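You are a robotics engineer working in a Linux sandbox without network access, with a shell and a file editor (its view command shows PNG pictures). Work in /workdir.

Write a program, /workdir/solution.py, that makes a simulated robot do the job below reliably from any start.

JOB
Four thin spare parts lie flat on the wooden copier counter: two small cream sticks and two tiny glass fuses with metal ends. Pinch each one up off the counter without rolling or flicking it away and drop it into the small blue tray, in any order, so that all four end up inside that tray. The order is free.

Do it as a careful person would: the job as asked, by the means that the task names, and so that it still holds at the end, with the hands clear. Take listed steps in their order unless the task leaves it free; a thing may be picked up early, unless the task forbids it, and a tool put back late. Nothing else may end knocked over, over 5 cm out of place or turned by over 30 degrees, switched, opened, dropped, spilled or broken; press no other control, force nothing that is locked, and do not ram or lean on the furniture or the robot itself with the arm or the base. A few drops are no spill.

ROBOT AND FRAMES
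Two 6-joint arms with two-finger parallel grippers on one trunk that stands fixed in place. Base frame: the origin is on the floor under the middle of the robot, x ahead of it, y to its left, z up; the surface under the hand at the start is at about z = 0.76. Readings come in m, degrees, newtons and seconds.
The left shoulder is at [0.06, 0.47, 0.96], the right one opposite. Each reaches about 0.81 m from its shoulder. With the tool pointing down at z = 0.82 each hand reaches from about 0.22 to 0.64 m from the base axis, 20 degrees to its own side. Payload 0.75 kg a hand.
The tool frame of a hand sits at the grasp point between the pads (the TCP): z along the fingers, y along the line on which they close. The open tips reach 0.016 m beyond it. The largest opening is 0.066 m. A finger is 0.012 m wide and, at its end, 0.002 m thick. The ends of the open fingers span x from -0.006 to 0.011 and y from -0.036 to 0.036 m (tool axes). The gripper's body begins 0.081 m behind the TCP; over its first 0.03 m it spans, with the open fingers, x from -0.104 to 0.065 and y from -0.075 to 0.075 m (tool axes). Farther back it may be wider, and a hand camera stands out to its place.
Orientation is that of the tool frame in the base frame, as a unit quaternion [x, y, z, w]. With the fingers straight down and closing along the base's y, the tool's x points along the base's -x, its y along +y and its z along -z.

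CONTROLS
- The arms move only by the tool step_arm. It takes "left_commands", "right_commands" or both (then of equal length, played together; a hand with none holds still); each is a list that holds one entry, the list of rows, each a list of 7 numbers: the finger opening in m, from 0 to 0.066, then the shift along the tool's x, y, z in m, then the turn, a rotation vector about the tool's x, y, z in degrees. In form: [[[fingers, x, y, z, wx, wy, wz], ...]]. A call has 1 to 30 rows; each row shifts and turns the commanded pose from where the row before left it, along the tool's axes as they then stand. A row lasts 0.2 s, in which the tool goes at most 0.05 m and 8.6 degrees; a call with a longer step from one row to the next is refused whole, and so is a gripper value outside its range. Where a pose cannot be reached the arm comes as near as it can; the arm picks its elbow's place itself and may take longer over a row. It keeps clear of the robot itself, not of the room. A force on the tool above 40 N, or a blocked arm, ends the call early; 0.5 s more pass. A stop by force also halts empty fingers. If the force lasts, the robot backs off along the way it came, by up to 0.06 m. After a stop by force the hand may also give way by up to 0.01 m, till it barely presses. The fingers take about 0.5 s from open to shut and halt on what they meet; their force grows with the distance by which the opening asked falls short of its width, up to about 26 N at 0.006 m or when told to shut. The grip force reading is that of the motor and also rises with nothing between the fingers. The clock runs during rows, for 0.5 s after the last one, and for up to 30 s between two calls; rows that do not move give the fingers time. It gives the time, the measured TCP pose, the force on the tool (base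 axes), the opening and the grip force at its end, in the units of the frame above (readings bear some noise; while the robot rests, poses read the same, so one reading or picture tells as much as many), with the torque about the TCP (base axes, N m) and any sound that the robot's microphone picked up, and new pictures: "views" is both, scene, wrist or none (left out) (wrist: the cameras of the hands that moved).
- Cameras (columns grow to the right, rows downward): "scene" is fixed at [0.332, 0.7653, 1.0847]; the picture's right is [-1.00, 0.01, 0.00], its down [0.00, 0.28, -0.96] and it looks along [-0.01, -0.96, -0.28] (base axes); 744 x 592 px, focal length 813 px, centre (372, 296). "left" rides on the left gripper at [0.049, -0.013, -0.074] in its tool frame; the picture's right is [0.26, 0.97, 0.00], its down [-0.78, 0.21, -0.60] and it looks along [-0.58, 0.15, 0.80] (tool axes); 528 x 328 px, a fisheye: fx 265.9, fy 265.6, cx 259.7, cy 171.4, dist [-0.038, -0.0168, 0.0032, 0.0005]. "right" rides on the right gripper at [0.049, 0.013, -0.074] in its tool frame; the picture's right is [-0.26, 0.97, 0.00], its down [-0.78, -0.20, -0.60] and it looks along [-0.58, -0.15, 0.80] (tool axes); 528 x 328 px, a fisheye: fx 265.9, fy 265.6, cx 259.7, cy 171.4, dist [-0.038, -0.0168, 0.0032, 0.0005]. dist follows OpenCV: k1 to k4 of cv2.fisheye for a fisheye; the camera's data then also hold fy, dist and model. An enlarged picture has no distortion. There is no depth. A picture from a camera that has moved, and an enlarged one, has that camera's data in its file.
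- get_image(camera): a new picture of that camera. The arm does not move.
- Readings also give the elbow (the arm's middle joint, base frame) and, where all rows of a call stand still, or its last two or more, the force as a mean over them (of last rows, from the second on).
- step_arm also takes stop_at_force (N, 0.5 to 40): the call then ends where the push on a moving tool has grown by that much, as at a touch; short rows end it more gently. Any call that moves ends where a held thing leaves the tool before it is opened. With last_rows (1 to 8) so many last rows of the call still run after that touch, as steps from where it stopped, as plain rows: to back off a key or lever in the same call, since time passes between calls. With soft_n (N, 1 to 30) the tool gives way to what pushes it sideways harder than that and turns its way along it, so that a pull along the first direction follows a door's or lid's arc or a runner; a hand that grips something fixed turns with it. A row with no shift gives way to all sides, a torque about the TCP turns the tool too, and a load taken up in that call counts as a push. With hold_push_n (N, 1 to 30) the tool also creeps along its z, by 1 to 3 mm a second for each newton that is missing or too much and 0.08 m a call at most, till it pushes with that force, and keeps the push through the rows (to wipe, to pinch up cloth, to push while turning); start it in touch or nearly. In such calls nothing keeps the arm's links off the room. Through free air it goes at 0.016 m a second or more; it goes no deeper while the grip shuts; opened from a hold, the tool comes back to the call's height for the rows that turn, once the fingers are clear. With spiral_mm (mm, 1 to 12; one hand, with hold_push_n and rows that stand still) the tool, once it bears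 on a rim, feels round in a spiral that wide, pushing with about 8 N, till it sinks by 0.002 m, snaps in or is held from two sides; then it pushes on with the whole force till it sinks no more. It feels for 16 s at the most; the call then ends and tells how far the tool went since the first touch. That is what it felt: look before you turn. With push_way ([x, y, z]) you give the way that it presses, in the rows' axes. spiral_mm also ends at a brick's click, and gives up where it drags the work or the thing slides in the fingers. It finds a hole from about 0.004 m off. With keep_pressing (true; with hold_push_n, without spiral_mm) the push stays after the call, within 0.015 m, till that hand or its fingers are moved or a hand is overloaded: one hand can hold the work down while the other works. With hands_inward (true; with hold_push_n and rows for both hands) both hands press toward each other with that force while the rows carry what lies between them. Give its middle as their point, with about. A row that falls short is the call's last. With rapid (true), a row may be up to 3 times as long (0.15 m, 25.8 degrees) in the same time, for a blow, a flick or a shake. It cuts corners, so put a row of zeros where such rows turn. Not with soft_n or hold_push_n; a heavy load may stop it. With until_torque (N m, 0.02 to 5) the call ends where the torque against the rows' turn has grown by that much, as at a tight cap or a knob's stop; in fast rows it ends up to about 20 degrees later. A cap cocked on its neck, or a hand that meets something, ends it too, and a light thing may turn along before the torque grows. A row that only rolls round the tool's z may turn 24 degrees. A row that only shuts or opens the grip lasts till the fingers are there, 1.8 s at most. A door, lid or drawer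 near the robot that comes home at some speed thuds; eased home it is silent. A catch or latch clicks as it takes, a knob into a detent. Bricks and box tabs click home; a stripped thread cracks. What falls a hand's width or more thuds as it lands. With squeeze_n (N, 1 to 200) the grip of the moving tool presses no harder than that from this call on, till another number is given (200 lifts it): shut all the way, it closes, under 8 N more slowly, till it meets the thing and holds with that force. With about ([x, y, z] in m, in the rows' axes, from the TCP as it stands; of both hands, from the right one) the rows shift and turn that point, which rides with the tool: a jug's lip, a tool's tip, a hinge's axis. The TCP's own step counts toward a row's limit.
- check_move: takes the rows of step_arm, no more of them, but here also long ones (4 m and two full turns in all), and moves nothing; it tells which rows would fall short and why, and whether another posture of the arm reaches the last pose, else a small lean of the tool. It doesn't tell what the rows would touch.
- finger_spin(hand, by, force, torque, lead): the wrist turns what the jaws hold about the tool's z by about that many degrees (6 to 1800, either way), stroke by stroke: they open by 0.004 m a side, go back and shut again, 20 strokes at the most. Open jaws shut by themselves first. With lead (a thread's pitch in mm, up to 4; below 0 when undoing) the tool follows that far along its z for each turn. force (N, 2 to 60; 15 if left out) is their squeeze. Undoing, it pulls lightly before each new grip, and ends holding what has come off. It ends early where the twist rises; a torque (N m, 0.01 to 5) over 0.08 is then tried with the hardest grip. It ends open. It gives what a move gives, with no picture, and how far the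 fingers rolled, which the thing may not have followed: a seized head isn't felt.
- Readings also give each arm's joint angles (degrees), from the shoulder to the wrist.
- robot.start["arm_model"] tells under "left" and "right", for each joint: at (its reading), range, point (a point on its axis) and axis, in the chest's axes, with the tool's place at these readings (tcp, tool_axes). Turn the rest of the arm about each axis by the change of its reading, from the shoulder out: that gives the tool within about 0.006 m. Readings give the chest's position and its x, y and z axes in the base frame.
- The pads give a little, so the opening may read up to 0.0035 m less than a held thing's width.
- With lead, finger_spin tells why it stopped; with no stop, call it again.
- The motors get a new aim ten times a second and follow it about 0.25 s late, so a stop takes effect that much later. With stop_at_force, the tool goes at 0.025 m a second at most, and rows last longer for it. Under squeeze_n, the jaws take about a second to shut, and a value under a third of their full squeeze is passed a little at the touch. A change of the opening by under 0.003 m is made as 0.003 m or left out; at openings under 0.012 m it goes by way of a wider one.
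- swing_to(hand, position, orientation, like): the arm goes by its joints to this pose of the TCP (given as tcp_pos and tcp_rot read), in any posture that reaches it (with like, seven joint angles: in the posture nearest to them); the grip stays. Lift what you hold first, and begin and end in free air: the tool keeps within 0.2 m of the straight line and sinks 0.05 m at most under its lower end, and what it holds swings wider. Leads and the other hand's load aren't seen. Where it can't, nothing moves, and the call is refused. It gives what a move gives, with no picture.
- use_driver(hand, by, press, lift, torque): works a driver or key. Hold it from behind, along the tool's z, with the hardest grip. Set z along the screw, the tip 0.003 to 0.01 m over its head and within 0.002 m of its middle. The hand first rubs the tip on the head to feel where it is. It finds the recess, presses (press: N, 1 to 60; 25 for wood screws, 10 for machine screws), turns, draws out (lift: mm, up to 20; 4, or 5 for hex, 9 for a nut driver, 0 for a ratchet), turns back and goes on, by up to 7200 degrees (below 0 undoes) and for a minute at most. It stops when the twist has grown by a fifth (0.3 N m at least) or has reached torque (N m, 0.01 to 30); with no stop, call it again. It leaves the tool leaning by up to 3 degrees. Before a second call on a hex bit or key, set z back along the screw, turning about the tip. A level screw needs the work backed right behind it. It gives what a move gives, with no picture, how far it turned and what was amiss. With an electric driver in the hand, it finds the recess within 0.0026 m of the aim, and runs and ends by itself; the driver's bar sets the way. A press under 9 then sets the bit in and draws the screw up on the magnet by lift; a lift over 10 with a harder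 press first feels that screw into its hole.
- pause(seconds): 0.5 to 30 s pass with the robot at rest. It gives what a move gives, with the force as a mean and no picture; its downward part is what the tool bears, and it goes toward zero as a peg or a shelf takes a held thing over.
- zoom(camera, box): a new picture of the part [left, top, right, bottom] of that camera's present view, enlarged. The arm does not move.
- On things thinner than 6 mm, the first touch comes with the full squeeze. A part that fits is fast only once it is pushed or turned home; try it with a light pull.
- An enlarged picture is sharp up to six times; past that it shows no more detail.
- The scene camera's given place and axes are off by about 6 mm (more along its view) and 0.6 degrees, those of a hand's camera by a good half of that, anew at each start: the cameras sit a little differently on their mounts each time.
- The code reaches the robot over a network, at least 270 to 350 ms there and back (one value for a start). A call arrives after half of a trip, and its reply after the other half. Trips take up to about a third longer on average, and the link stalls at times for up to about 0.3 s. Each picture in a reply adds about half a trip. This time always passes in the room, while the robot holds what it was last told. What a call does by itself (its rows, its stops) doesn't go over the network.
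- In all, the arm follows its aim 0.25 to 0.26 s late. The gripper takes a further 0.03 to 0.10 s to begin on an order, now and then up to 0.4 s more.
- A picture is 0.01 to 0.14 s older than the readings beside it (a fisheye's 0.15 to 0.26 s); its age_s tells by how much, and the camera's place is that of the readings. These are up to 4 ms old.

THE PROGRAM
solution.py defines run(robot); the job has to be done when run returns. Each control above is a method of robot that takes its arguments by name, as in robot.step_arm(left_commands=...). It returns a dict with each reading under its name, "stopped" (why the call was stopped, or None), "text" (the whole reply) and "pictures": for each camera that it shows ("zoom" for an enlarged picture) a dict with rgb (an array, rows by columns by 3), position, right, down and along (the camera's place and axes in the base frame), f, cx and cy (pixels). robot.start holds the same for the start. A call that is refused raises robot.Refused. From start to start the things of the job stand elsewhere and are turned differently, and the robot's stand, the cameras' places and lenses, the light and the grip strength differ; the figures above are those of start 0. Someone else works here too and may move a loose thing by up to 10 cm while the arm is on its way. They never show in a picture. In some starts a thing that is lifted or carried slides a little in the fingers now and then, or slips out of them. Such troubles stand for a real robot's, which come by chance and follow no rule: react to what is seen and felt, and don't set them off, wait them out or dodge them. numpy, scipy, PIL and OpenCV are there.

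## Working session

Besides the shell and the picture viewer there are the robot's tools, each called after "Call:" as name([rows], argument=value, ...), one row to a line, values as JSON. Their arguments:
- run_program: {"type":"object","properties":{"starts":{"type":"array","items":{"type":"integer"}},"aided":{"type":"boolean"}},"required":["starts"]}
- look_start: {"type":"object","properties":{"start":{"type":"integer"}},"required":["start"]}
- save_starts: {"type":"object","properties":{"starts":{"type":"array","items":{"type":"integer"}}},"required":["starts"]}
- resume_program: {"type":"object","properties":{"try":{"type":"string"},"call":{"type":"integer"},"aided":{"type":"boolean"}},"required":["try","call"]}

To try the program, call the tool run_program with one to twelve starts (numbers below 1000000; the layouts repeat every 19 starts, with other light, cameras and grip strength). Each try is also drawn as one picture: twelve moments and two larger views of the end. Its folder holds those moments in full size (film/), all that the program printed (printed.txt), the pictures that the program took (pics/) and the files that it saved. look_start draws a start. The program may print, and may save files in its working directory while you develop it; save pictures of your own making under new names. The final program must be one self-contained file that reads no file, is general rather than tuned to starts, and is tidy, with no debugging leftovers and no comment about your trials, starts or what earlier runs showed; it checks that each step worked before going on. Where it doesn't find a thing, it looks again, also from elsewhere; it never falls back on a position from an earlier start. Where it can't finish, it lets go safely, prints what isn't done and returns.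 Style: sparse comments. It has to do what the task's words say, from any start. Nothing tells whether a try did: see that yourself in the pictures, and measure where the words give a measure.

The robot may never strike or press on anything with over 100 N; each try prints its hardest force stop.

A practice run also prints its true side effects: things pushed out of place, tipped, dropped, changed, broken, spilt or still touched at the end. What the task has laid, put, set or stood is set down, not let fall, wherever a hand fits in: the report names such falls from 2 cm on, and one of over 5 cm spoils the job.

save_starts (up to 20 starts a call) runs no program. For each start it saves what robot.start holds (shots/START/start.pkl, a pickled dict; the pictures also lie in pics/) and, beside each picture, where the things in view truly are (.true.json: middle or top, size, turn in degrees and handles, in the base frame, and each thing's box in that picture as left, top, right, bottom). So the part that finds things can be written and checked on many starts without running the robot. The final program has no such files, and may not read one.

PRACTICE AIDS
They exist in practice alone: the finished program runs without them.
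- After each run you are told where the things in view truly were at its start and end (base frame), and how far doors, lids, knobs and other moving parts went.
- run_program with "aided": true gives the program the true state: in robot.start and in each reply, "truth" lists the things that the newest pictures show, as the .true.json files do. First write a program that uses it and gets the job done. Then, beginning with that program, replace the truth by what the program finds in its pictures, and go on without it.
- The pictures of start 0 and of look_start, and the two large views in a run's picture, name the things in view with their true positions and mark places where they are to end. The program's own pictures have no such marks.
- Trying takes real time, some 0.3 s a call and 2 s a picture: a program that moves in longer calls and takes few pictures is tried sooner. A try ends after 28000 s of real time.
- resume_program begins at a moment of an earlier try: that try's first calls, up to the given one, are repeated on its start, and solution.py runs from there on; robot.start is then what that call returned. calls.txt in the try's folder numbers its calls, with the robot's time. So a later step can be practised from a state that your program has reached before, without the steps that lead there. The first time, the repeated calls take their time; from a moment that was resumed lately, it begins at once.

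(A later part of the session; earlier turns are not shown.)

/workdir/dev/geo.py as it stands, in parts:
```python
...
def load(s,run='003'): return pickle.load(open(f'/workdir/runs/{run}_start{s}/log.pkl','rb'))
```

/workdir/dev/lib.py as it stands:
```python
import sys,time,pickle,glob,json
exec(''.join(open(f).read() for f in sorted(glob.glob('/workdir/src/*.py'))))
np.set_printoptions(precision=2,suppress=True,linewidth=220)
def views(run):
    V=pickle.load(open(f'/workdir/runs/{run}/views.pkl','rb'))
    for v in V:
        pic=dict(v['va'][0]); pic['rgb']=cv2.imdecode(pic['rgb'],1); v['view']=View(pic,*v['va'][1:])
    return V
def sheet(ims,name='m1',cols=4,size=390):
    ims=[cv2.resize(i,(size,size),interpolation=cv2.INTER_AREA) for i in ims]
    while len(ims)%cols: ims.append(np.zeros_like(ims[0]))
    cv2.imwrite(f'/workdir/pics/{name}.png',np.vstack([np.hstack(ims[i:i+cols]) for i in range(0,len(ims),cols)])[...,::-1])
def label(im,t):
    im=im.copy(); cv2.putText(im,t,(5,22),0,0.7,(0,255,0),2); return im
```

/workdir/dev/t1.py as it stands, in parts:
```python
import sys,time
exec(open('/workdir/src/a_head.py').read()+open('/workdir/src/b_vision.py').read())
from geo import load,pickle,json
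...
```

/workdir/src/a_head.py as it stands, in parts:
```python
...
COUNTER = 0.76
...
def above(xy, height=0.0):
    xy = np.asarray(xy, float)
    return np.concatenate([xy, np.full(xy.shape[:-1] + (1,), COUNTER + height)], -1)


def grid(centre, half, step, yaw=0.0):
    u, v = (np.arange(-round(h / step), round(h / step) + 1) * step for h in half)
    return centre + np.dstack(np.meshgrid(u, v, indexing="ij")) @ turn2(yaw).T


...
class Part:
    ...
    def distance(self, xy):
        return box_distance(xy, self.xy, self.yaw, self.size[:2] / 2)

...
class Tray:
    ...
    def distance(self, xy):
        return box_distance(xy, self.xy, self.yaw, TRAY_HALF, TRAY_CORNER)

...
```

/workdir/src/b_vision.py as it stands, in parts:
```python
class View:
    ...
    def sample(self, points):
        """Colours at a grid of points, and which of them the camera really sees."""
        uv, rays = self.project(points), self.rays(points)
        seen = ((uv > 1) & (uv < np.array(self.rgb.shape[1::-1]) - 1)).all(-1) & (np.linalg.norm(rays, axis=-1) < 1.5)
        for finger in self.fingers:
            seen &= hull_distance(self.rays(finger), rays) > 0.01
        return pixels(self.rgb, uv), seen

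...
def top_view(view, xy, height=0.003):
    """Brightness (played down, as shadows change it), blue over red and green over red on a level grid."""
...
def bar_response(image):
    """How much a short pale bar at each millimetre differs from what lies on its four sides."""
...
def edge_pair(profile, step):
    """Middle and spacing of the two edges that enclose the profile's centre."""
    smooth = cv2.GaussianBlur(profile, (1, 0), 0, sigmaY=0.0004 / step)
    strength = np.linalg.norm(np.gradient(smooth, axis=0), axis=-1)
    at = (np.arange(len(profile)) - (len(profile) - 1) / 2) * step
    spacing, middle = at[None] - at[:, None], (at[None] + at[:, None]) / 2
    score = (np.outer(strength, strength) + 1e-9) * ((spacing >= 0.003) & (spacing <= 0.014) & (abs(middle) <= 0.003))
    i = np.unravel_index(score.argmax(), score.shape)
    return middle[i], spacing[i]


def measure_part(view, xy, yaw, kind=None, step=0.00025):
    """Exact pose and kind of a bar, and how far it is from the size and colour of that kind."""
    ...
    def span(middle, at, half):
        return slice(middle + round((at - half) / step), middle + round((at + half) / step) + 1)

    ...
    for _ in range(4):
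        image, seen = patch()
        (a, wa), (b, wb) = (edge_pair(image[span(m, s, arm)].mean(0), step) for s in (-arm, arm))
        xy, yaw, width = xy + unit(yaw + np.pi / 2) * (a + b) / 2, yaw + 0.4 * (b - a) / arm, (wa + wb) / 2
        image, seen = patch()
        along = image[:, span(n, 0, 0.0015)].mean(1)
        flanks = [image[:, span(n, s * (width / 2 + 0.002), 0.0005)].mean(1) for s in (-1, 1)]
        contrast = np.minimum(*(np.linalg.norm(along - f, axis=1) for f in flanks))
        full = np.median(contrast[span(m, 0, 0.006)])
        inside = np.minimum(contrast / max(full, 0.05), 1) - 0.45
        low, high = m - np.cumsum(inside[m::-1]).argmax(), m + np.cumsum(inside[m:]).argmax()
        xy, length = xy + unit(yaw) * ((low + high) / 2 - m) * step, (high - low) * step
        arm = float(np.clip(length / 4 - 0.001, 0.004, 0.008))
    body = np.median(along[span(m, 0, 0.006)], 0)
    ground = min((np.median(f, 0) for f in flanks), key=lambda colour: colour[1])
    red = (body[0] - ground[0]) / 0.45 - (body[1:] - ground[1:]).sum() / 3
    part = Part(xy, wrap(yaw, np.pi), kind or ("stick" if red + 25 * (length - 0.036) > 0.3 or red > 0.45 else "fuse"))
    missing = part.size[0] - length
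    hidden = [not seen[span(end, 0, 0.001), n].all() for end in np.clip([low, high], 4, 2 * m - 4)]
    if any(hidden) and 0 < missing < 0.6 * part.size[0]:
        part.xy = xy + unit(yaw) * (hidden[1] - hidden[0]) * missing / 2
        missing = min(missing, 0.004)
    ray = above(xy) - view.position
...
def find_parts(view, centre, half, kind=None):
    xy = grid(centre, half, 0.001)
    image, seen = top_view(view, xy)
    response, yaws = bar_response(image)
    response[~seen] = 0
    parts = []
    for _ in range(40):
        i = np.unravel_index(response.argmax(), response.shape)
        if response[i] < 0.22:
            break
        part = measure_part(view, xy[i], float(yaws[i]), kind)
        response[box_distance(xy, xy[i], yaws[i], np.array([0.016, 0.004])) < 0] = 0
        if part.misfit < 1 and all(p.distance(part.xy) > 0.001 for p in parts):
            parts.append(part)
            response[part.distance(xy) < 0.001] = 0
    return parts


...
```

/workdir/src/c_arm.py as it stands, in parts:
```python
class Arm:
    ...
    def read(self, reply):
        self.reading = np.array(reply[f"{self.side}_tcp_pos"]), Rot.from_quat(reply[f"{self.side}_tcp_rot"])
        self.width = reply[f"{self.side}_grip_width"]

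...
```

```bash
cd /workdir; ls runs/008_start17 runs/008_start17/film | head -40; cat runs/008_start17/printed.txt; ls runs
```

```text
runs/008_start17:
calls.txt
film
film.png
log.txt
pics
printed.txt
solution.py
views.pkl

runs/008_start17/film:
00_0s.png
01_12s.png
02_33s.png
03_59s.png
04_76s.png
05_93s.png
06_111s.png
07_131s.png
08_159s.png
09_199s.png
10_237s.png
11_278s.png
Setback: the part isn't where it was seen
Setback: the part isn't where it was seen
Setback: the part isn't where it was seen
dropped 4, counted 4
002_start0
003_start0
003_start10
003_start13
003_start16
003_start17
003_start8
004_start0
005_start0
006_start0
007_start0
008_start0
008_start10
008_start13
008_start17
```

```bash
cd /workdir/dev; cat > t9.py <<'E'
from lib import *
V=views('008_start17')
ims=[]
for z in (12,30,28):
    v=V[z]['view']; c=V[z]['centre'][:2]
    xy=grid(c,(0.07,0.07),0.001); im,seen=top_view(v,xy); r,y=bar_response(im)
    rgb,_=v.sample(above(grid(c,(0.07,0.07),0.00036),0.003))
    ims+= [rgb.astype(np.uint8), cv2.cvtColor(np.clip(r*300,0,255).astype(np.uint8),cv2.COLOR_GRAY2RGB)]
    print(z,c,[(p.kind,p.xy*1000,round(np.degrees(p.yaw)),round(p.misfit,2),np.array(p.dbg)) for p in find_parts(v,c,(0.07,0.07))])
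    p=measure_part(v,np.array([0.341,-0.130]),np.radians(-82)); print('  direct',p.xy*1000,np.degrees(p.yaw),p.misfit,np.array(p.dbg))
sheet(ims)
E
python3 t9.py; cat t3.py
```

```text
12 [ 0.34 -0.13] [('stick', array([ 329.84, -163.27]), 87, np.float64(0.35), array([42.25,  7.88,  0.99,  0.56, -0.27, -1.24,  0.  ,  0.07]))]
  direct [ 342.07 -134.9 ] -82.84103896532964 1.2492950326397396 [32.    9.    0.98  0.56 -0.34 -1.23  0.    0.05]
30 [ 0.34 -0.13] [('stick', array([ 328.22, -164.87]), 88, np.float64(0.79), array([41.5 ,  6.12,  1.02,  0.57, -0.27, -1.24,  0.  ,  0.1 ]))]
  direct [ 339.71 -137.  ] -82.57295779513082 1.678996569415464 [29.25  9.    0.98  0.55 -0.34 -1.22  0.    0.05]
28 [ 0.33 -0.09] [('stick', array([ 340.79, -136.66]), -83, np.float64(0.71), array([35.5 ,  8.5 ,  0.88,  0.55, -0.35, -1.1 ,  1.  ,  0.09])), ('stick', array([ 330.66, -140.74]), -51, np.float64(0.94), array([34.5 , 10.62,  0.41,  0.47, -0.43, -0.56,  1.  ,  4.27]))]
  direct [ 340.91 -137.96] -82.77250197155477 0.7066342461747345 [34.25  8.62  0.88  0.55 -0.35 -1.1   1.    0.09]
import sys,time
from t1 import *
D=pickle.load(open('views.pkl','rb'))
tags=sys.argv[1].split(',')
good=[]
for n,(s,sd,tag,va,h,T) in enumerate(D):
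    if tag not in tags: continue
    v=View(*va); t0=time.time()
    near=tag in('hoverzoom','lowzoom','low')
    P=find_parts(v,h[:2],(0.06,0.06)) if near else find_parts(v,AREA.mean(0),np.ptp(AREA,axis=0)/2)
    line=''
    for t in T:
        c=np.array(t['centre']); vis=v.sample(c[None,None]+np.zeros((1,1,3)))[1][0,0]
        m=[p for p in P if np.linalg.norm(p.xy-c[:2])<0.02]
        if m:
            p=m[0]; P.remove(p); yaw=np.radians(t['yaw']+90); e=(p.xy-c[:2])@turn2(yaw)*1000
            ok=(p.kind=='fuse')==(t['name']=='glass fuse'); good.append(p.misfit)
            if not ok or abs(e).max()>8 or p.misfit>0.8: line+=f" | {t['name'][:5]}{'' if ok else ' KIND!'} d{np.linalg.norm(c-v.position):.2f} e{e.round(1)} yaw{np.degrees(wrap(p.yaw-yaw,np.pi)):.1f} mis{p.misfit:.1f} {np.array(p.dbg).round(2)}"
        elif vis and (np.linalg.norm(c[:2]-h[:2])<0.05 or not near) and np.linalg.norm(c-v.position)<0.45:
            p=measure_part(v,c[:2],np.radians(t['yaw']+90))
            line+=f" | MISS {t['name'][:5]} d{np.linalg.norm(c-v.position):.2f} {np.array(p.dbg).round(2)}"
    for p in P: line+=f" | FALSE {p.xy} {p.kind} mis{p.misfit:.1f} {np.array(p.dbg).round(2)}"
    if line: print(f'{n} {s} {sd[0]} {tag} {time.time()-t0:.1f}s',line)
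print(len(good),np.percentile(good,[50,90]))
```

View /workdir/pics/m1.png

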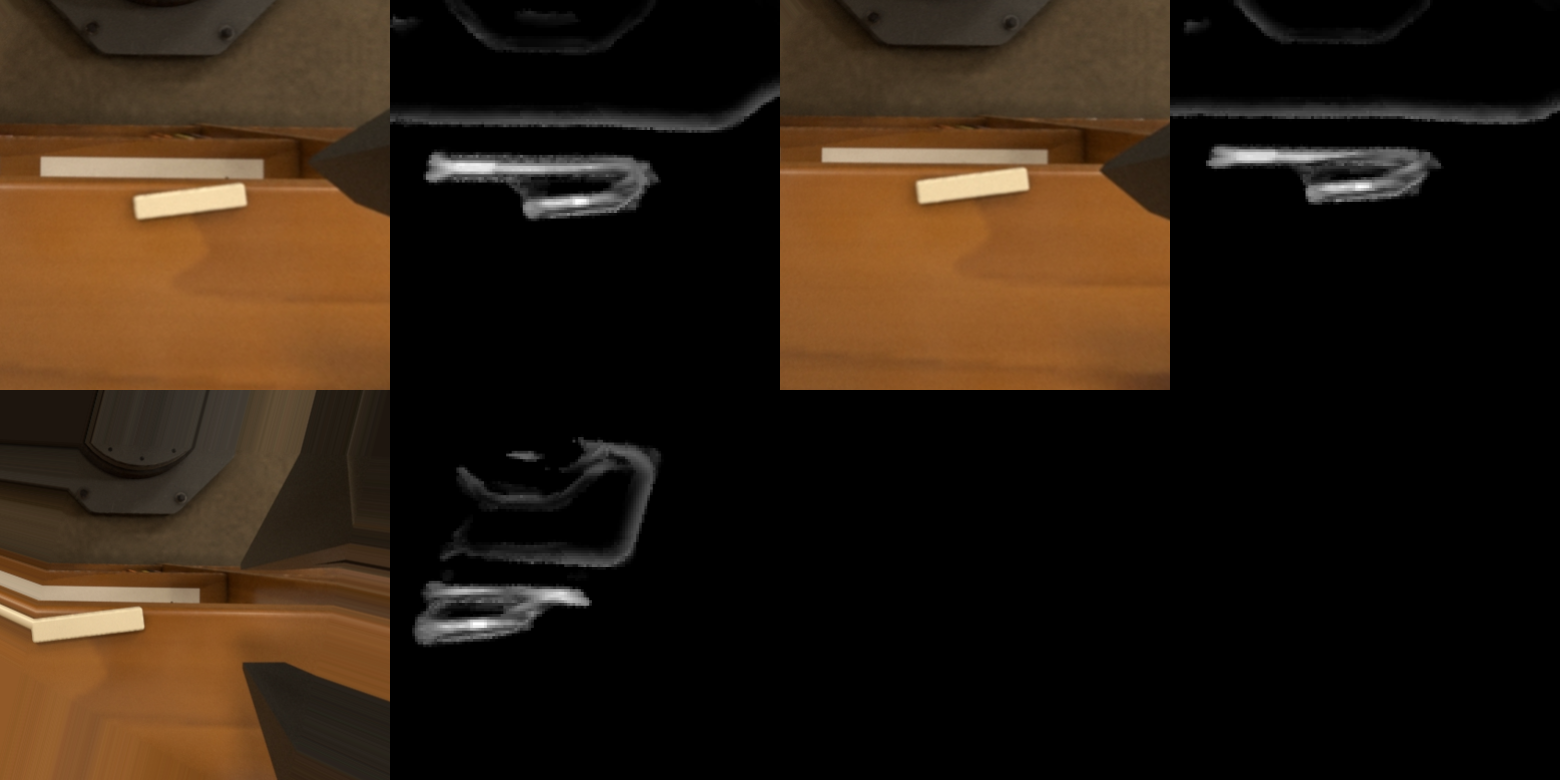

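```bash
cd /workdir; python3 - <<'E'
import re
s=open('src/b_vision.py').read()
old=s[s.index("        full = np.median(contrast"):s.index("        low, high = m - np.cumsum")]
new='''        full, body = np.median(contrast[span(m, 0, 0.006)]), np.median(along[span(m, 0, 0.006)], 0)
        changes = np.cumsum(np.linalg.norm(along - body, axis=1) > 0.15)
        inside = np.where(changes == changes[m], 1, np.minimum(contrast / max(full, 0.05), 1)) - 0.45
'''
s=s.replace(old,new).replace("    body = np.median(along[span(m, 0, 0.006)], 0)\n    ground","    ground")
open('src/b_vision.py','w').write(s)
E
cd dev; python3 t9.py; cat > t10.py <<'E'
from lib import *
from multiprocessing import Pool
L=pickle.load(open('layouts.pkl','rb'))
def job(r):
    V=views(r); out=[]
    for z,v in enumerate(V):
        tag=v['tag'].split('/')[0]
        if tag not in('sight','survey','look_around'): continue
        c=v['centre'][:2]; h=v['tip'][2]-COUNTER
        half=(0.21,0.17) if tag=='survey' else (0.13,0.13) if tag=='look_around' else (0.07,0.07) if h>0.08 else (0.04,0.04) if h>0.03 else (0.032,0.032)
        T=[t for t in L[int(r.split('start')[1])%19] if t['name'] in('bridge saddle','glass fuse')]
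        P=[p for p in find_parts(v['view'],c,half) if Tray(*v['tray']).distance(p.xy)>0]
        for p in P:
            d=min(np.linalg.norm(p.xy-t['centre'][:2]) for t in T)
            out.append((r,z,tag,h,p,d))
        if tag=='sight' and not any(np.linalg.norm(p.xy-c)<0.02 for p in P): out.append((r,z,tag,h,None,0))
    return out
runs=sorted(sum([[d.split('/')[-2] for d in glob.glob(f'/workdir/runs/{a}*/views.pkl')] for a in sys.argv[1:]],[]))
with Pool(4) as pool: R=sum(pool.map(job,runs),[])
good=[o for o in R if o[4] and o[5]<0.016]
for k in('stick','fuse'):
    g=[o for o in good if o[4].kind==k]
    print(k,len(g),'misfit',np.percentile([o[4].misfit for o in g],[50,90,99,100]),'texture',np.percentile([o[4].dbg[-1] for o in g],[50,90,99,100]))
for r,z,tag,h,p,d in R:
    if p is None: print('MISS',r,z,round(h*1000))
    elif d>=0.016 and (p.misfit>0.5 or tag=='survey') or p.misfit>0.8: print('odd ' if d<0.016 else 'FAR ',r,z,tag,round(h*1000),p.kind,(p.xy*1000).round(),f'm{p.misfit:.2f}',np.array(p.dbg))
E
python3 t10.py 008; nproc
```

```text
12 [ 0.34 -0.13] [('stick', array([ 329.79, -164.23]), 87, np.float32(0.3), array([40.75,  7.88,  1.01,  0.57, -0.27, -1.24,  0.  ,  0.07]))]
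  direct [ 341.6  -130.67] -82.0 0.3072278 [40.5   9.    0.98  0.55 -0.34 -1.2   0.    0.05]
30 [ 0.34 -0.13] [('stick', array([ 328.22, -164.87]), 88, np.float64(0.79), array([41.5 ,  6.12,  1.02,  0.57, -0.27, -1.24,  0.  ,  0.1 ]))]
  direct [ 338.98 -131.42] -82.57295779513082 0.3063142 [40.25  9.    0.98  0.56 -0.34 -1.18  0.    0.05]
28 [ 0.33 -0.09] [('stick', array([ 340.3 , -132.17]), -83, np.float32(0.34), array([40.  ,  8.62,  0.89,  0.55, -0.35, -1.11,  1.  ,  0.08])), ('stick', array([ 330.66, -140.74]), -51, np.float64(0.94), array([34.5 , 10.62,  0.41,  0.47, -0.43, -0.56,  1.  ,  4.27]))]
  direct [ 340.23 -132.  ] -83.14591559026165 0.3372686 [40.5   8.5   0.89  0.55 -0.35 -1.11  1.    0.08]
stick 44 misfit [0.37 0.54 0.62 0.64] texture [0.13 0.54 0.89 0.96]
fuse 44 misfit [0.39 0.57 0.83 0.9 ] texture [0.31 1.36 3.7  4.33]
MISS 008_start0 22 19
FAR  008_start0 28 look_around 203 fuse [422. 138.] m0.81 [26.    6.    0.82  0.04 -0.34 -1.13  0.    2.22]
odd  008_start0 31 sight 17 fuse [ 416. -118.] m0.90 [37.    6.12  0.79  0.22 -0.36 -1.13  0.    0.31]
MISS 008_start0 32 4
FAR  008_start0 37 survey 200 fuse [422. 140.] m0.31 [32.5   6.5   0.96  0.06 -0.35 -1.24  0.    0.39]
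FAR  008_start0 38 survey 203 fuse [422. 140.] m0.48 [23.5   5.88  0.81  0.05 -0.31 -1.12  1.    1.94]
FAR  008_start0 38 survey 203 fuse [488. 443.] m1.00 [28.    4.    0.4   0.31 -0.46 -1.28  0.    3.49]
FAR  008_start10 7 survey 224 stick [ 331. -291.] m0.92 [37.25 11.88  0.89  0.58 -0.22 -1.18  0.    0.32]
FAR  008_start10 17 sight 0 stick [551. -42.] m0.65 [42.    7.5   0.46  0.2  -0.38 -0.84  0.    0.91]
MISS 008_start10 26 119
MISS 008_start13 10 17
FAR  008_start17 6 survey 223 stick [337. -79.] m0.50 [28.5   7.38  0.81  0.57 -0.21 -1.14  1.    0.22]
MISS 008_start17 12 120
MISS 008_start17 24 0
MISS 008_start17 27 117
MISS 008_start17 28 50
FAR  008_start17 30 sight 126 stick [ 328. -165.] m0.79 [41.5   6.12  1.02  0.57 -0.27 -1.24  0.    0.1 ]
MISS 008_start17 30 126
MISS 008_start17 31 47
FAR  008_start17 34 sight 46 fuse [612. 273.] m0.74 [23.5   6.25  0.4  -0.04 -0.3  -0.98  1.    3.05]
FAR  008_start17 39 sight 119 stick [ 326. -161.] m0.69 [41.5  10.62  1.01  0.52 -0.27 -1.21  0.    0.22]
MISS 008_start17 39 119
2
```

```bash
cd /workdir/dev; cat > t9.py <<'E'
from lib import *
ims=[]
mp=measure_part
def measure_part(view,xy,yaw,kind=None):
    p=mp(view,xy,yaw,kind); print('     ',(xy*1000).round(),round(np.degrees(yaw)),'->',p.kind,(p.xy*1000).round(1),round(np.degrees(p.yaw)),f'm{p.misfit:.2f}',np.array(p.dbg)) if np.linalg.norm(xy-c)<0.04 else 0; return p
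for r,z,h,k in (('008_start17',12,.07,None),('008_start17',24,.032,'fuse'),('008_start0',31,.032,'fuse'),('008_start0',32,.032,'fuse')):
    V=views(r); v=V[z]['view']; c=V[z]['centre'][:2]
    xy=grid(c,(h,h),0.001); im,seen=top_view(v,xy); rr,y=bar_response(im)
    rgb,_=v.sample(above(grid(c,(h,h),h/195),0.003))
    ims+= [rgb.astype(np.uint8), cv2.cvtColor(np.clip(rr*300,0,255).astype(np.uint8),cv2.COLOR_GRAY2RGB)]
    print(r,z); find_parts(v,c,(h,h),k)
sheet(ims)
E
python3 t9.py
```

```text
008_start17 12
008_start17 24
008_start0 31
008_start0 32
```

View /workdir/pics/m1.png

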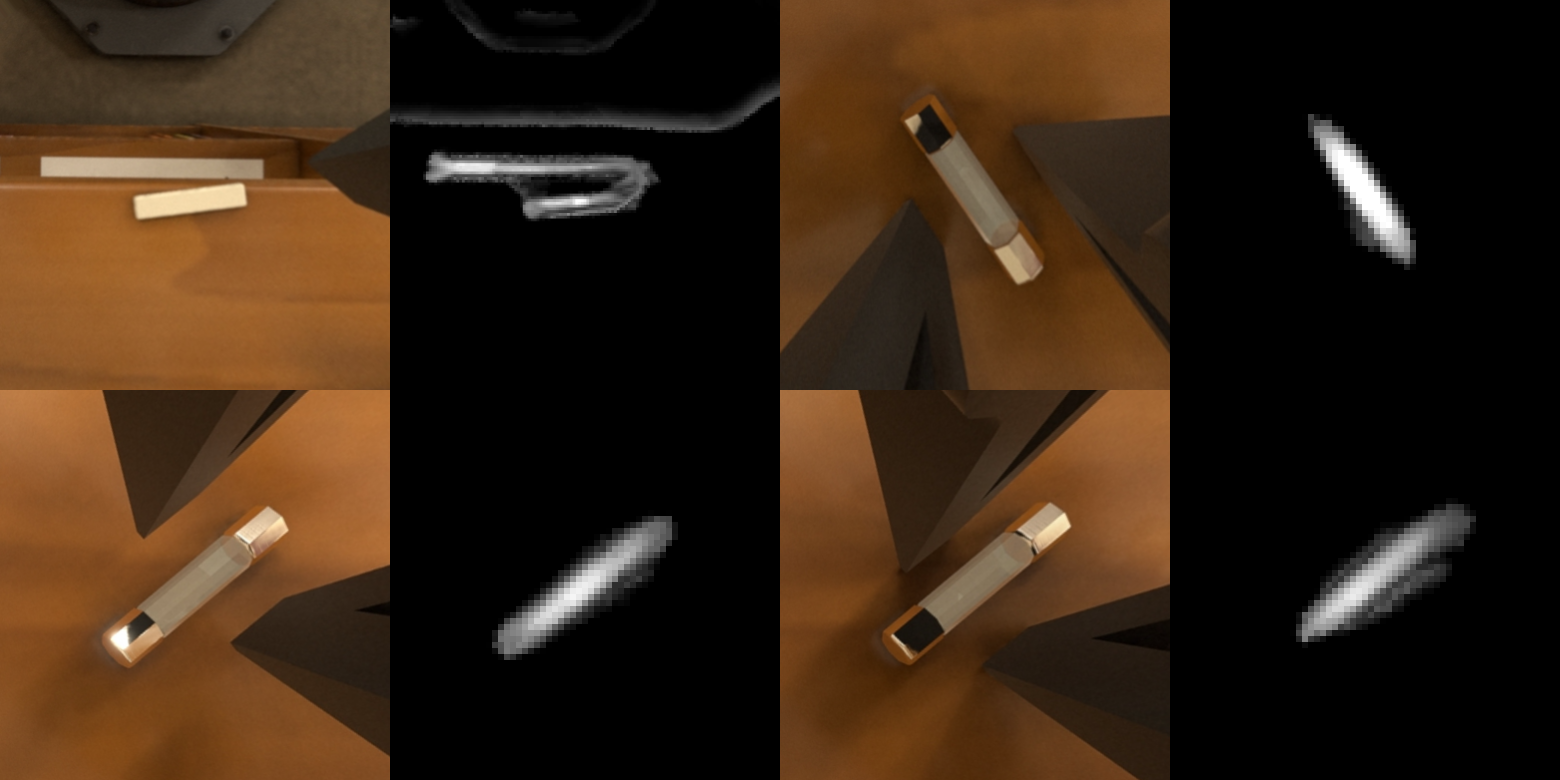

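```bash
cd /workdir/dev; sed -i 's/^for r,z,h,k in/import lib; lib.measure_part=measure_part\nfor r,z,h,k in/' t9.py; python3 t9.py
```

```text
008_start17 12
      [ 341. -131.] 90 -> stick [ 340.4 -127.9] 90 m2.22 [47.25 11.38  0.14  0.54 -0.34 -1.14  0.    0.11]
      [ 330. -149.] 110 -> stick [ 332.1 -142.8] -86 m3.13 [60.   12.75  0.17  0.45 -0.36 -1.24  0.    2.29]
      [ 331. -166.] 80 -> stick [ 329.6 -155.1] 89 m2.90 [58.5   7.5   1.04  0.54 -0.27 -1.26  0.    0.11]
      [ 329. -127.] 100 -> stick [ 329.8 -133. ] 90 m2.74 [57.5   7.62  0.98  0.51 -0.3  -1.28  0.    0.14]
      [ 328. -156.] 70 -> stick [ 329.6 -154.5] 89 m3.10 [59.75  7.5   1.04  0.54 -0.28 -1.26  0.    0.12]
      [ 344. -149.] 100 -> stick [ 339.8 -130.6] -87 m3.12 [60.   12.5   0.12  0.57 -0.33 -1.19  0.    0.14]
      [ 346. -135.] 110 -> stick [ 338.2 -119. ] -67 m3.11 [60.   10.25  0.13  0.5  -0.34 -1.13  0.    1.76]
      [ 342. -114.] 140 -> fuse [ 330.3 -100.5] -46 m3.51 [45.5   6.75  0.2  -0.45 -1.38 -1.15  0.    3.26]
      [ 333. -113.] 140 -> stick [ 333.2 -112.2] -60 m2.80 [58.    9.75  0.34  0.19 -0.47 -1.05  0.    2.46]
      [ 325. -152.] 80 -> stick [ 322.9 -151.9] 70 m3.14 [60.    8.5   0.13  0.21 -1.25 -1.1   0.    1.34]
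      [ 313. -125.] 60 -> stick [ 320.5 -129. ] 88 m2.70 [50.75 10.62  0.63  0.32 -1.14 -0.53  0.    0.92]
      [ 314. -113.] 60 -> stick [ 320.3 -124.3] 86 m2.61 [42.25 10.37  0.64  0.24 -1.11 -0.55  0.    0.91]
      [ 315. -101.] 60 -> fuse [ 320.7 -106.6] 73 m3.25 [21.25 12.75  0.69 -0.22 -1.31 -0.98  0.    1.6 ]
      [ 313. -133.] 130 -> stick [ 320.1 -152.8] 89 m3.14 [60.   11.25  0.75  0.43 -1.2  -0.52  0.    0.62]
      [ 314. -144.] 70 -> stick [ 320.3 -140. ] -86 m2.80 [52.   11.38  0.71  0.37 -1.17 -0.51  0.    1.21]
      [ 338. -152.] 20 -> stick [ 341.9 -153.1] 6 m4.87 [55.75  4.37  0.06 -0.13 -1.24 -1.19  0.    0.74]
008_start17 24
      [ 496. -177.] 40 -> fuse [ 497.9 -175.3] 33 m0.29 [33.    6.12  1.02  0.44 -0.29 -1.36  0.    0.45]
008_start0 31
      [ 418. -119.] 130 -> fuse [ 416.5 -117.7] -51 m0.90 [37.    6.12  0.79  0.22 -0.36 -1.13  0.    0.31]
      [ 406. -103.] 110 -> fuse [ 416.4 -117.9] -51 m0.94 [37.25  6.12  0.77  0.21 -0.36 -1.13  0.    0.32]
008_start0 32
      [ 419. -120.] 130 -> fuse [ 415.8 -116.7] -49 m0.45 [34.5   5.38  0.69  0.51 -0.35 -1.1   0.    0.26]
      [ 417. -111.] 120 -> fuse [ 415.7 -116.6] -50 m0.49 [34.75  5.25  0.69  0.51 -0.35 -1.11  0.    0.26]
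      [ 405. -104.] 130 -> fuse [ 416.7 -118.2] -52 m1.08 [38.    5.75  0.67  0.49 -0.34 -1.17  0.    0.3 ]
```

```bash
cd /workdir; python3 - <<'E'
s=open('src/b_vision.py').read()
old=s[s.index("    strength = np.linalg.norm(np.gradient(smooth"):s.index("    at = (np.arange(len(profile))")]
new='''    slope = np.gradient(smooth, axis=0)
    into, out = (np.linalg.norm(slope, axis=1) * np.where(way * slope.sum(1) > 0, 1, 0.3) for way in (1, -1))
'''
s=s.replace(old,new).replace("np.outer(strength, strength)","np.outer(into, out)").replace("Middle and spacing of the two edges that enclose the profile's centre.","Middle and spacing of the two edges of a pale band at the profile's centre.")
s=s.replace("if part.misfit < 1 and all","if part.misfit < (1.5 if kind else 1) and all")
open('src/b_vision.py','w').write(s)
E
cd dev; python3 t9.py | head -8; python3 - <<'E'
s=open('t10.py').read()
s=s.replace("P=[p for p in find_parts(v['view'],c,half)","k=None if h>0.08 else {'b':'stick','g':'fuse'}[min(T,key=lambda t:np.linalg.norm(c-t['centre'][:2]))['name'][0]]\n        P=[p for p in find_parts(v['view'],c,half,k)").replace("or p.misfit>0.8:","or p.misfit>0.8 or p.dbg[-1]>1.5:").replace("Pool(4)","Pool(2)")
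open('t10.py','w').write(s)
E
python3 t10.py 008; python3 t3.py hoverzoom,lowzoom,low 2>&1 | cut -c1-260 | tail -20; python3 -c "
import pickle,collections
print(collections.Counter(d[2] for d in pickle.load(open('views.pkl','rb'))))"
```

```text
008_start17 12
      [ 341. -131.] 90 -> stick [ 341.6 -130.9] -83 m0.30 [40.    9.    0.99  0.56 -0.34 -1.21  0.    0.05]
      [ 330. -149.] 110 -> stick [ 329.6 -152. ] 89 m3.14 [60.    7.5   1.04  0.54 -0.28 -1.26  0.    0.13]
      [ 331. -166.] 80 -> stick [ 329.6 -155.1] 89 m2.90 [58.5   7.5   1.04  0.54 -0.27 -1.26  0.    0.11]
      [ 329. -127.] 100 -> stick [ 329.8 -133.8] 89 m2.97 [59.    7.62  0.98  0.52 -0.3  -1.28  0.    0.13]
      [ 328. -156.] 70 -> stick [ 329.6 -154.5] 89 m3.10 [59.75  7.5   1.04  0.54 -0.28 -1.26  0.    0.12]
      [ 333. -108.] 20 -> fuse [ 325.2 -115.3] 46 m1.34 [37.    6.87  0.22 -0.14 -0.6  -1.07  0.    4.67]
      [ 333. -113.] 140 -> fuse [ 327.4 -104.8] -51 m4.61 [54.    6.    0.07 -0.3  -1.33 -0.97  0.    5.3 ]
stick 52 misfit [0.37 0.59 1.41 1.48] texture [0.13 0.85 4.36 4.38]
fuse 44 misfit [0.39 0.47 0.79 0.9 ] texture [0.3  0.94 2.53 2.85]
MISS 008_start0 22 19
FAR  008_start0 28 look_around 203 fuse [422. 138.] m0.81 [26.    6.    0.82  0.04 -0.34 -1.13  0.    2.22]
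odd  008_start0 29 sight 122 fuse [ 412. -118.] m0.32 [33.25  6.12  0.95  0.07 -0.36 -1.18  0.    1.53]
odd  008_start0 31 sight 17 fuse [ 416. -118.] m0.90 [37.    6.12  0.79  0.22 -0.36 -1.13  0.    0.31]
FAR  008_start0 37 survey 200 fuse [422. 140.] m0.31 [32.5   6.5   0.96  0.06 -0.35 -1.24  0.    0.39]
FAR  008_start0 38 survey 203 fuse [422. 140.] m0.48 [23.5   5.88  0.81  0.05 -0.31 -1.12  1.    1.94]
FAR  008_start0 38 survey 203 fuse [488. 443.] m1.00 [28.    4.    0.4   0.31 -0.46 -1.28  0.    3.49]
FAR  008_start10 7 survey 224 stick [ 330. -296.] m0.92 [47.   11.25  0.84  0.56 -0.22 -1.21  0.    0.06]
FAR  008_start10 7 survey 224 stick [ 331. -354.] m0.81 [37.75 11.62  0.9   0.62 -0.23 -1.19  0.    0.12]
FAR  008_start10 7 survey 224 stick [ 329. -233.] m0.84 [42.   11.62  0.93  0.53 -0.24 -1.22  0.    0.13]
FAR  008_start10 9 sight 48 stick [315. 103.] m1.18 [34.    9.63  0.25 -0.09 -0.27 -0.53  1.    0.9 ]
FAR  008_start10 17 sight 0 stick [551. -42.] m0.65 [42.    7.5   0.46  0.2  -0.38 -0.84  0.    0.91]
FAR  008_start10 26 sight 119 fuse [487. -66.] m0.34 [32.    6.12  0.87  0.09 -0.26 -1.01  0.    1.78]
MISS 008_start10 26 119
odd  008_start13 6 survey 222 fuse [ 365. -153.] m0.46 [32.75  5.38  0.65  0.3  -0.31 -0.89  0.    2.85]
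odd  008_start13 9 sight 49 stick [481. 134.] m1.19 [26.75  5.62  0.94  0.09 -0.33 -1.05  1.    0.87]
odd  008_start13 10 sight 17 stick [480. 135.] m1.34 [18.5   5.5   0.72 -0.06 -0.32 -0.97  1.    4.33]
MISS 008_start13 10 17
odd  008_start13 13 sight 47 fuse [479. 129.] m0.33 [32.5   6.    0.9   0.12 -0.35 -1.29  0.    1.76]
odd  008_start13 14 sight 18 fuse [478. 130.] m0.35 [32.5   5.88  0.85  0.16 -0.35 -1.25  0.    2.1 ]
FAR  008_start17 6 survey 223 stick [337. -79.] m0.50 [28.5   7.38  0.81  0.57 -0.21 -1.14  1.    0.22]
FAR  008_start17 13 sight 42 stick [ 298. -162.] m1.37 [45.5  11.75  0.35 -0.08 -0.28 -0.58  0.    0.28]
FAR  008_start17 27 sight 117 stick [327. -97.] m0.78 [45.   10.37  0.92  0.53 -0.32 -1.27  0.    0.43]
MISS 008_start17 27 117
FAR  008_start17 28 sight 50 stick [ 329. -115.] m1.24 [47.    5.88  1.05  0.49 -0.31 -1.29  0.    0.21]
MISS 008_start17 28 50
FAR  008_start17 30 sight 126 stick [ 328. -165.] m0.92 [41.25  5.75  1.01  0.58 -0.27 -1.24  0.    0.1 ]
odd  008_start17 31 sight 47 stick [ 342. -124.] m1.27 [22.75 11.75  0.7   0.39 -0.39 -0.94  1.    0.88]
FAR  008_start17 31 sight 47 stick [ 328. -156.] m0.77 [38.    6.62  0.39  0.48 -0.47 -0.85  0.    4.36]
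FAR  008_start17 31 sight 47 stick [ 295. -184.] m1.40 [47.5  11.88  0.32 -0.09 -0.3  -0.57  0.    0.26]
FAR  008_start17 34 sight 46 stick [613. 278.] m0.69 [21.   10.62  0.73  0.07 -0.29 -0.96  1.    0.41]
FAR  008_start17 39 sight 119 stick [ 326. -167.] m0.93 [41.25 11.25  1.02  0.57 -0.26 -1.26  0.    0.07]
FAR  008_start17 40 sight 46 stick [ 316. -145.] m1.48 [46.5  12.25  0.41 -0.02 -0.3  -0.59  0.    0.25]
FAR  008_start17 41 sight 21 stick [ 319. -141.] m0.85 [29.5  10.62  0.36 -0.09 -0.29 -0.57  1.    0.52]
odd  008_start17 41 sight 21 stick [ 333. -136.] m1.48 [41.25  5.25  0.21  0.32 -0.63 -0.66  0.    4.38]
11 0 l low 0.4s  | FALSE [0.53 0.2 ] stick mis0.5 [40.25  8.5   0.88  0.57 -0.19 -0.97  0.    0.03]
29 0 r lowzoom 0.2s  | FALSE [ 0.52 -0.31] fuse mis0.7 [19.5   6.    0.52  0.34 -0.38 -1.    1.    0.15]
134 16 r low 0.4s  | bridg KIND! d0.15 e[-2.2 -3.3] yaw1.0 mis0.8 [29.5   8.5   0.95  0.42 -0.2  -1.    1.    0.07]
164 8 r low 0.4s  | FALSE [ 0.57 -0.14] fuse mis0.8 [26.75  8.    0.48 -0.12 -0.51 -1.13  0.    0.39]
165 8 r lowzoom 0.1s  | FALSE [ 0.57 -0.14] fuse mis0.8 [17.5   6.    0.64 -0.13 -0.56 -1.19  1.    0.7 ]
185 17 l low 0.2s  | glass d0.10 e[-3.4  1.7] yaw2.6 mis0.9 [26.5   5.75  1.1   0.33 -0.25 -1.32  0.    3.41]
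94 [0.36 0.63]
Counter({'tray': 48, 'trayzoom': 48, 'hover': 24, 'hoverzoom': 24, 'low': 24, 'lowzoom': 24, 'park': 12})
```

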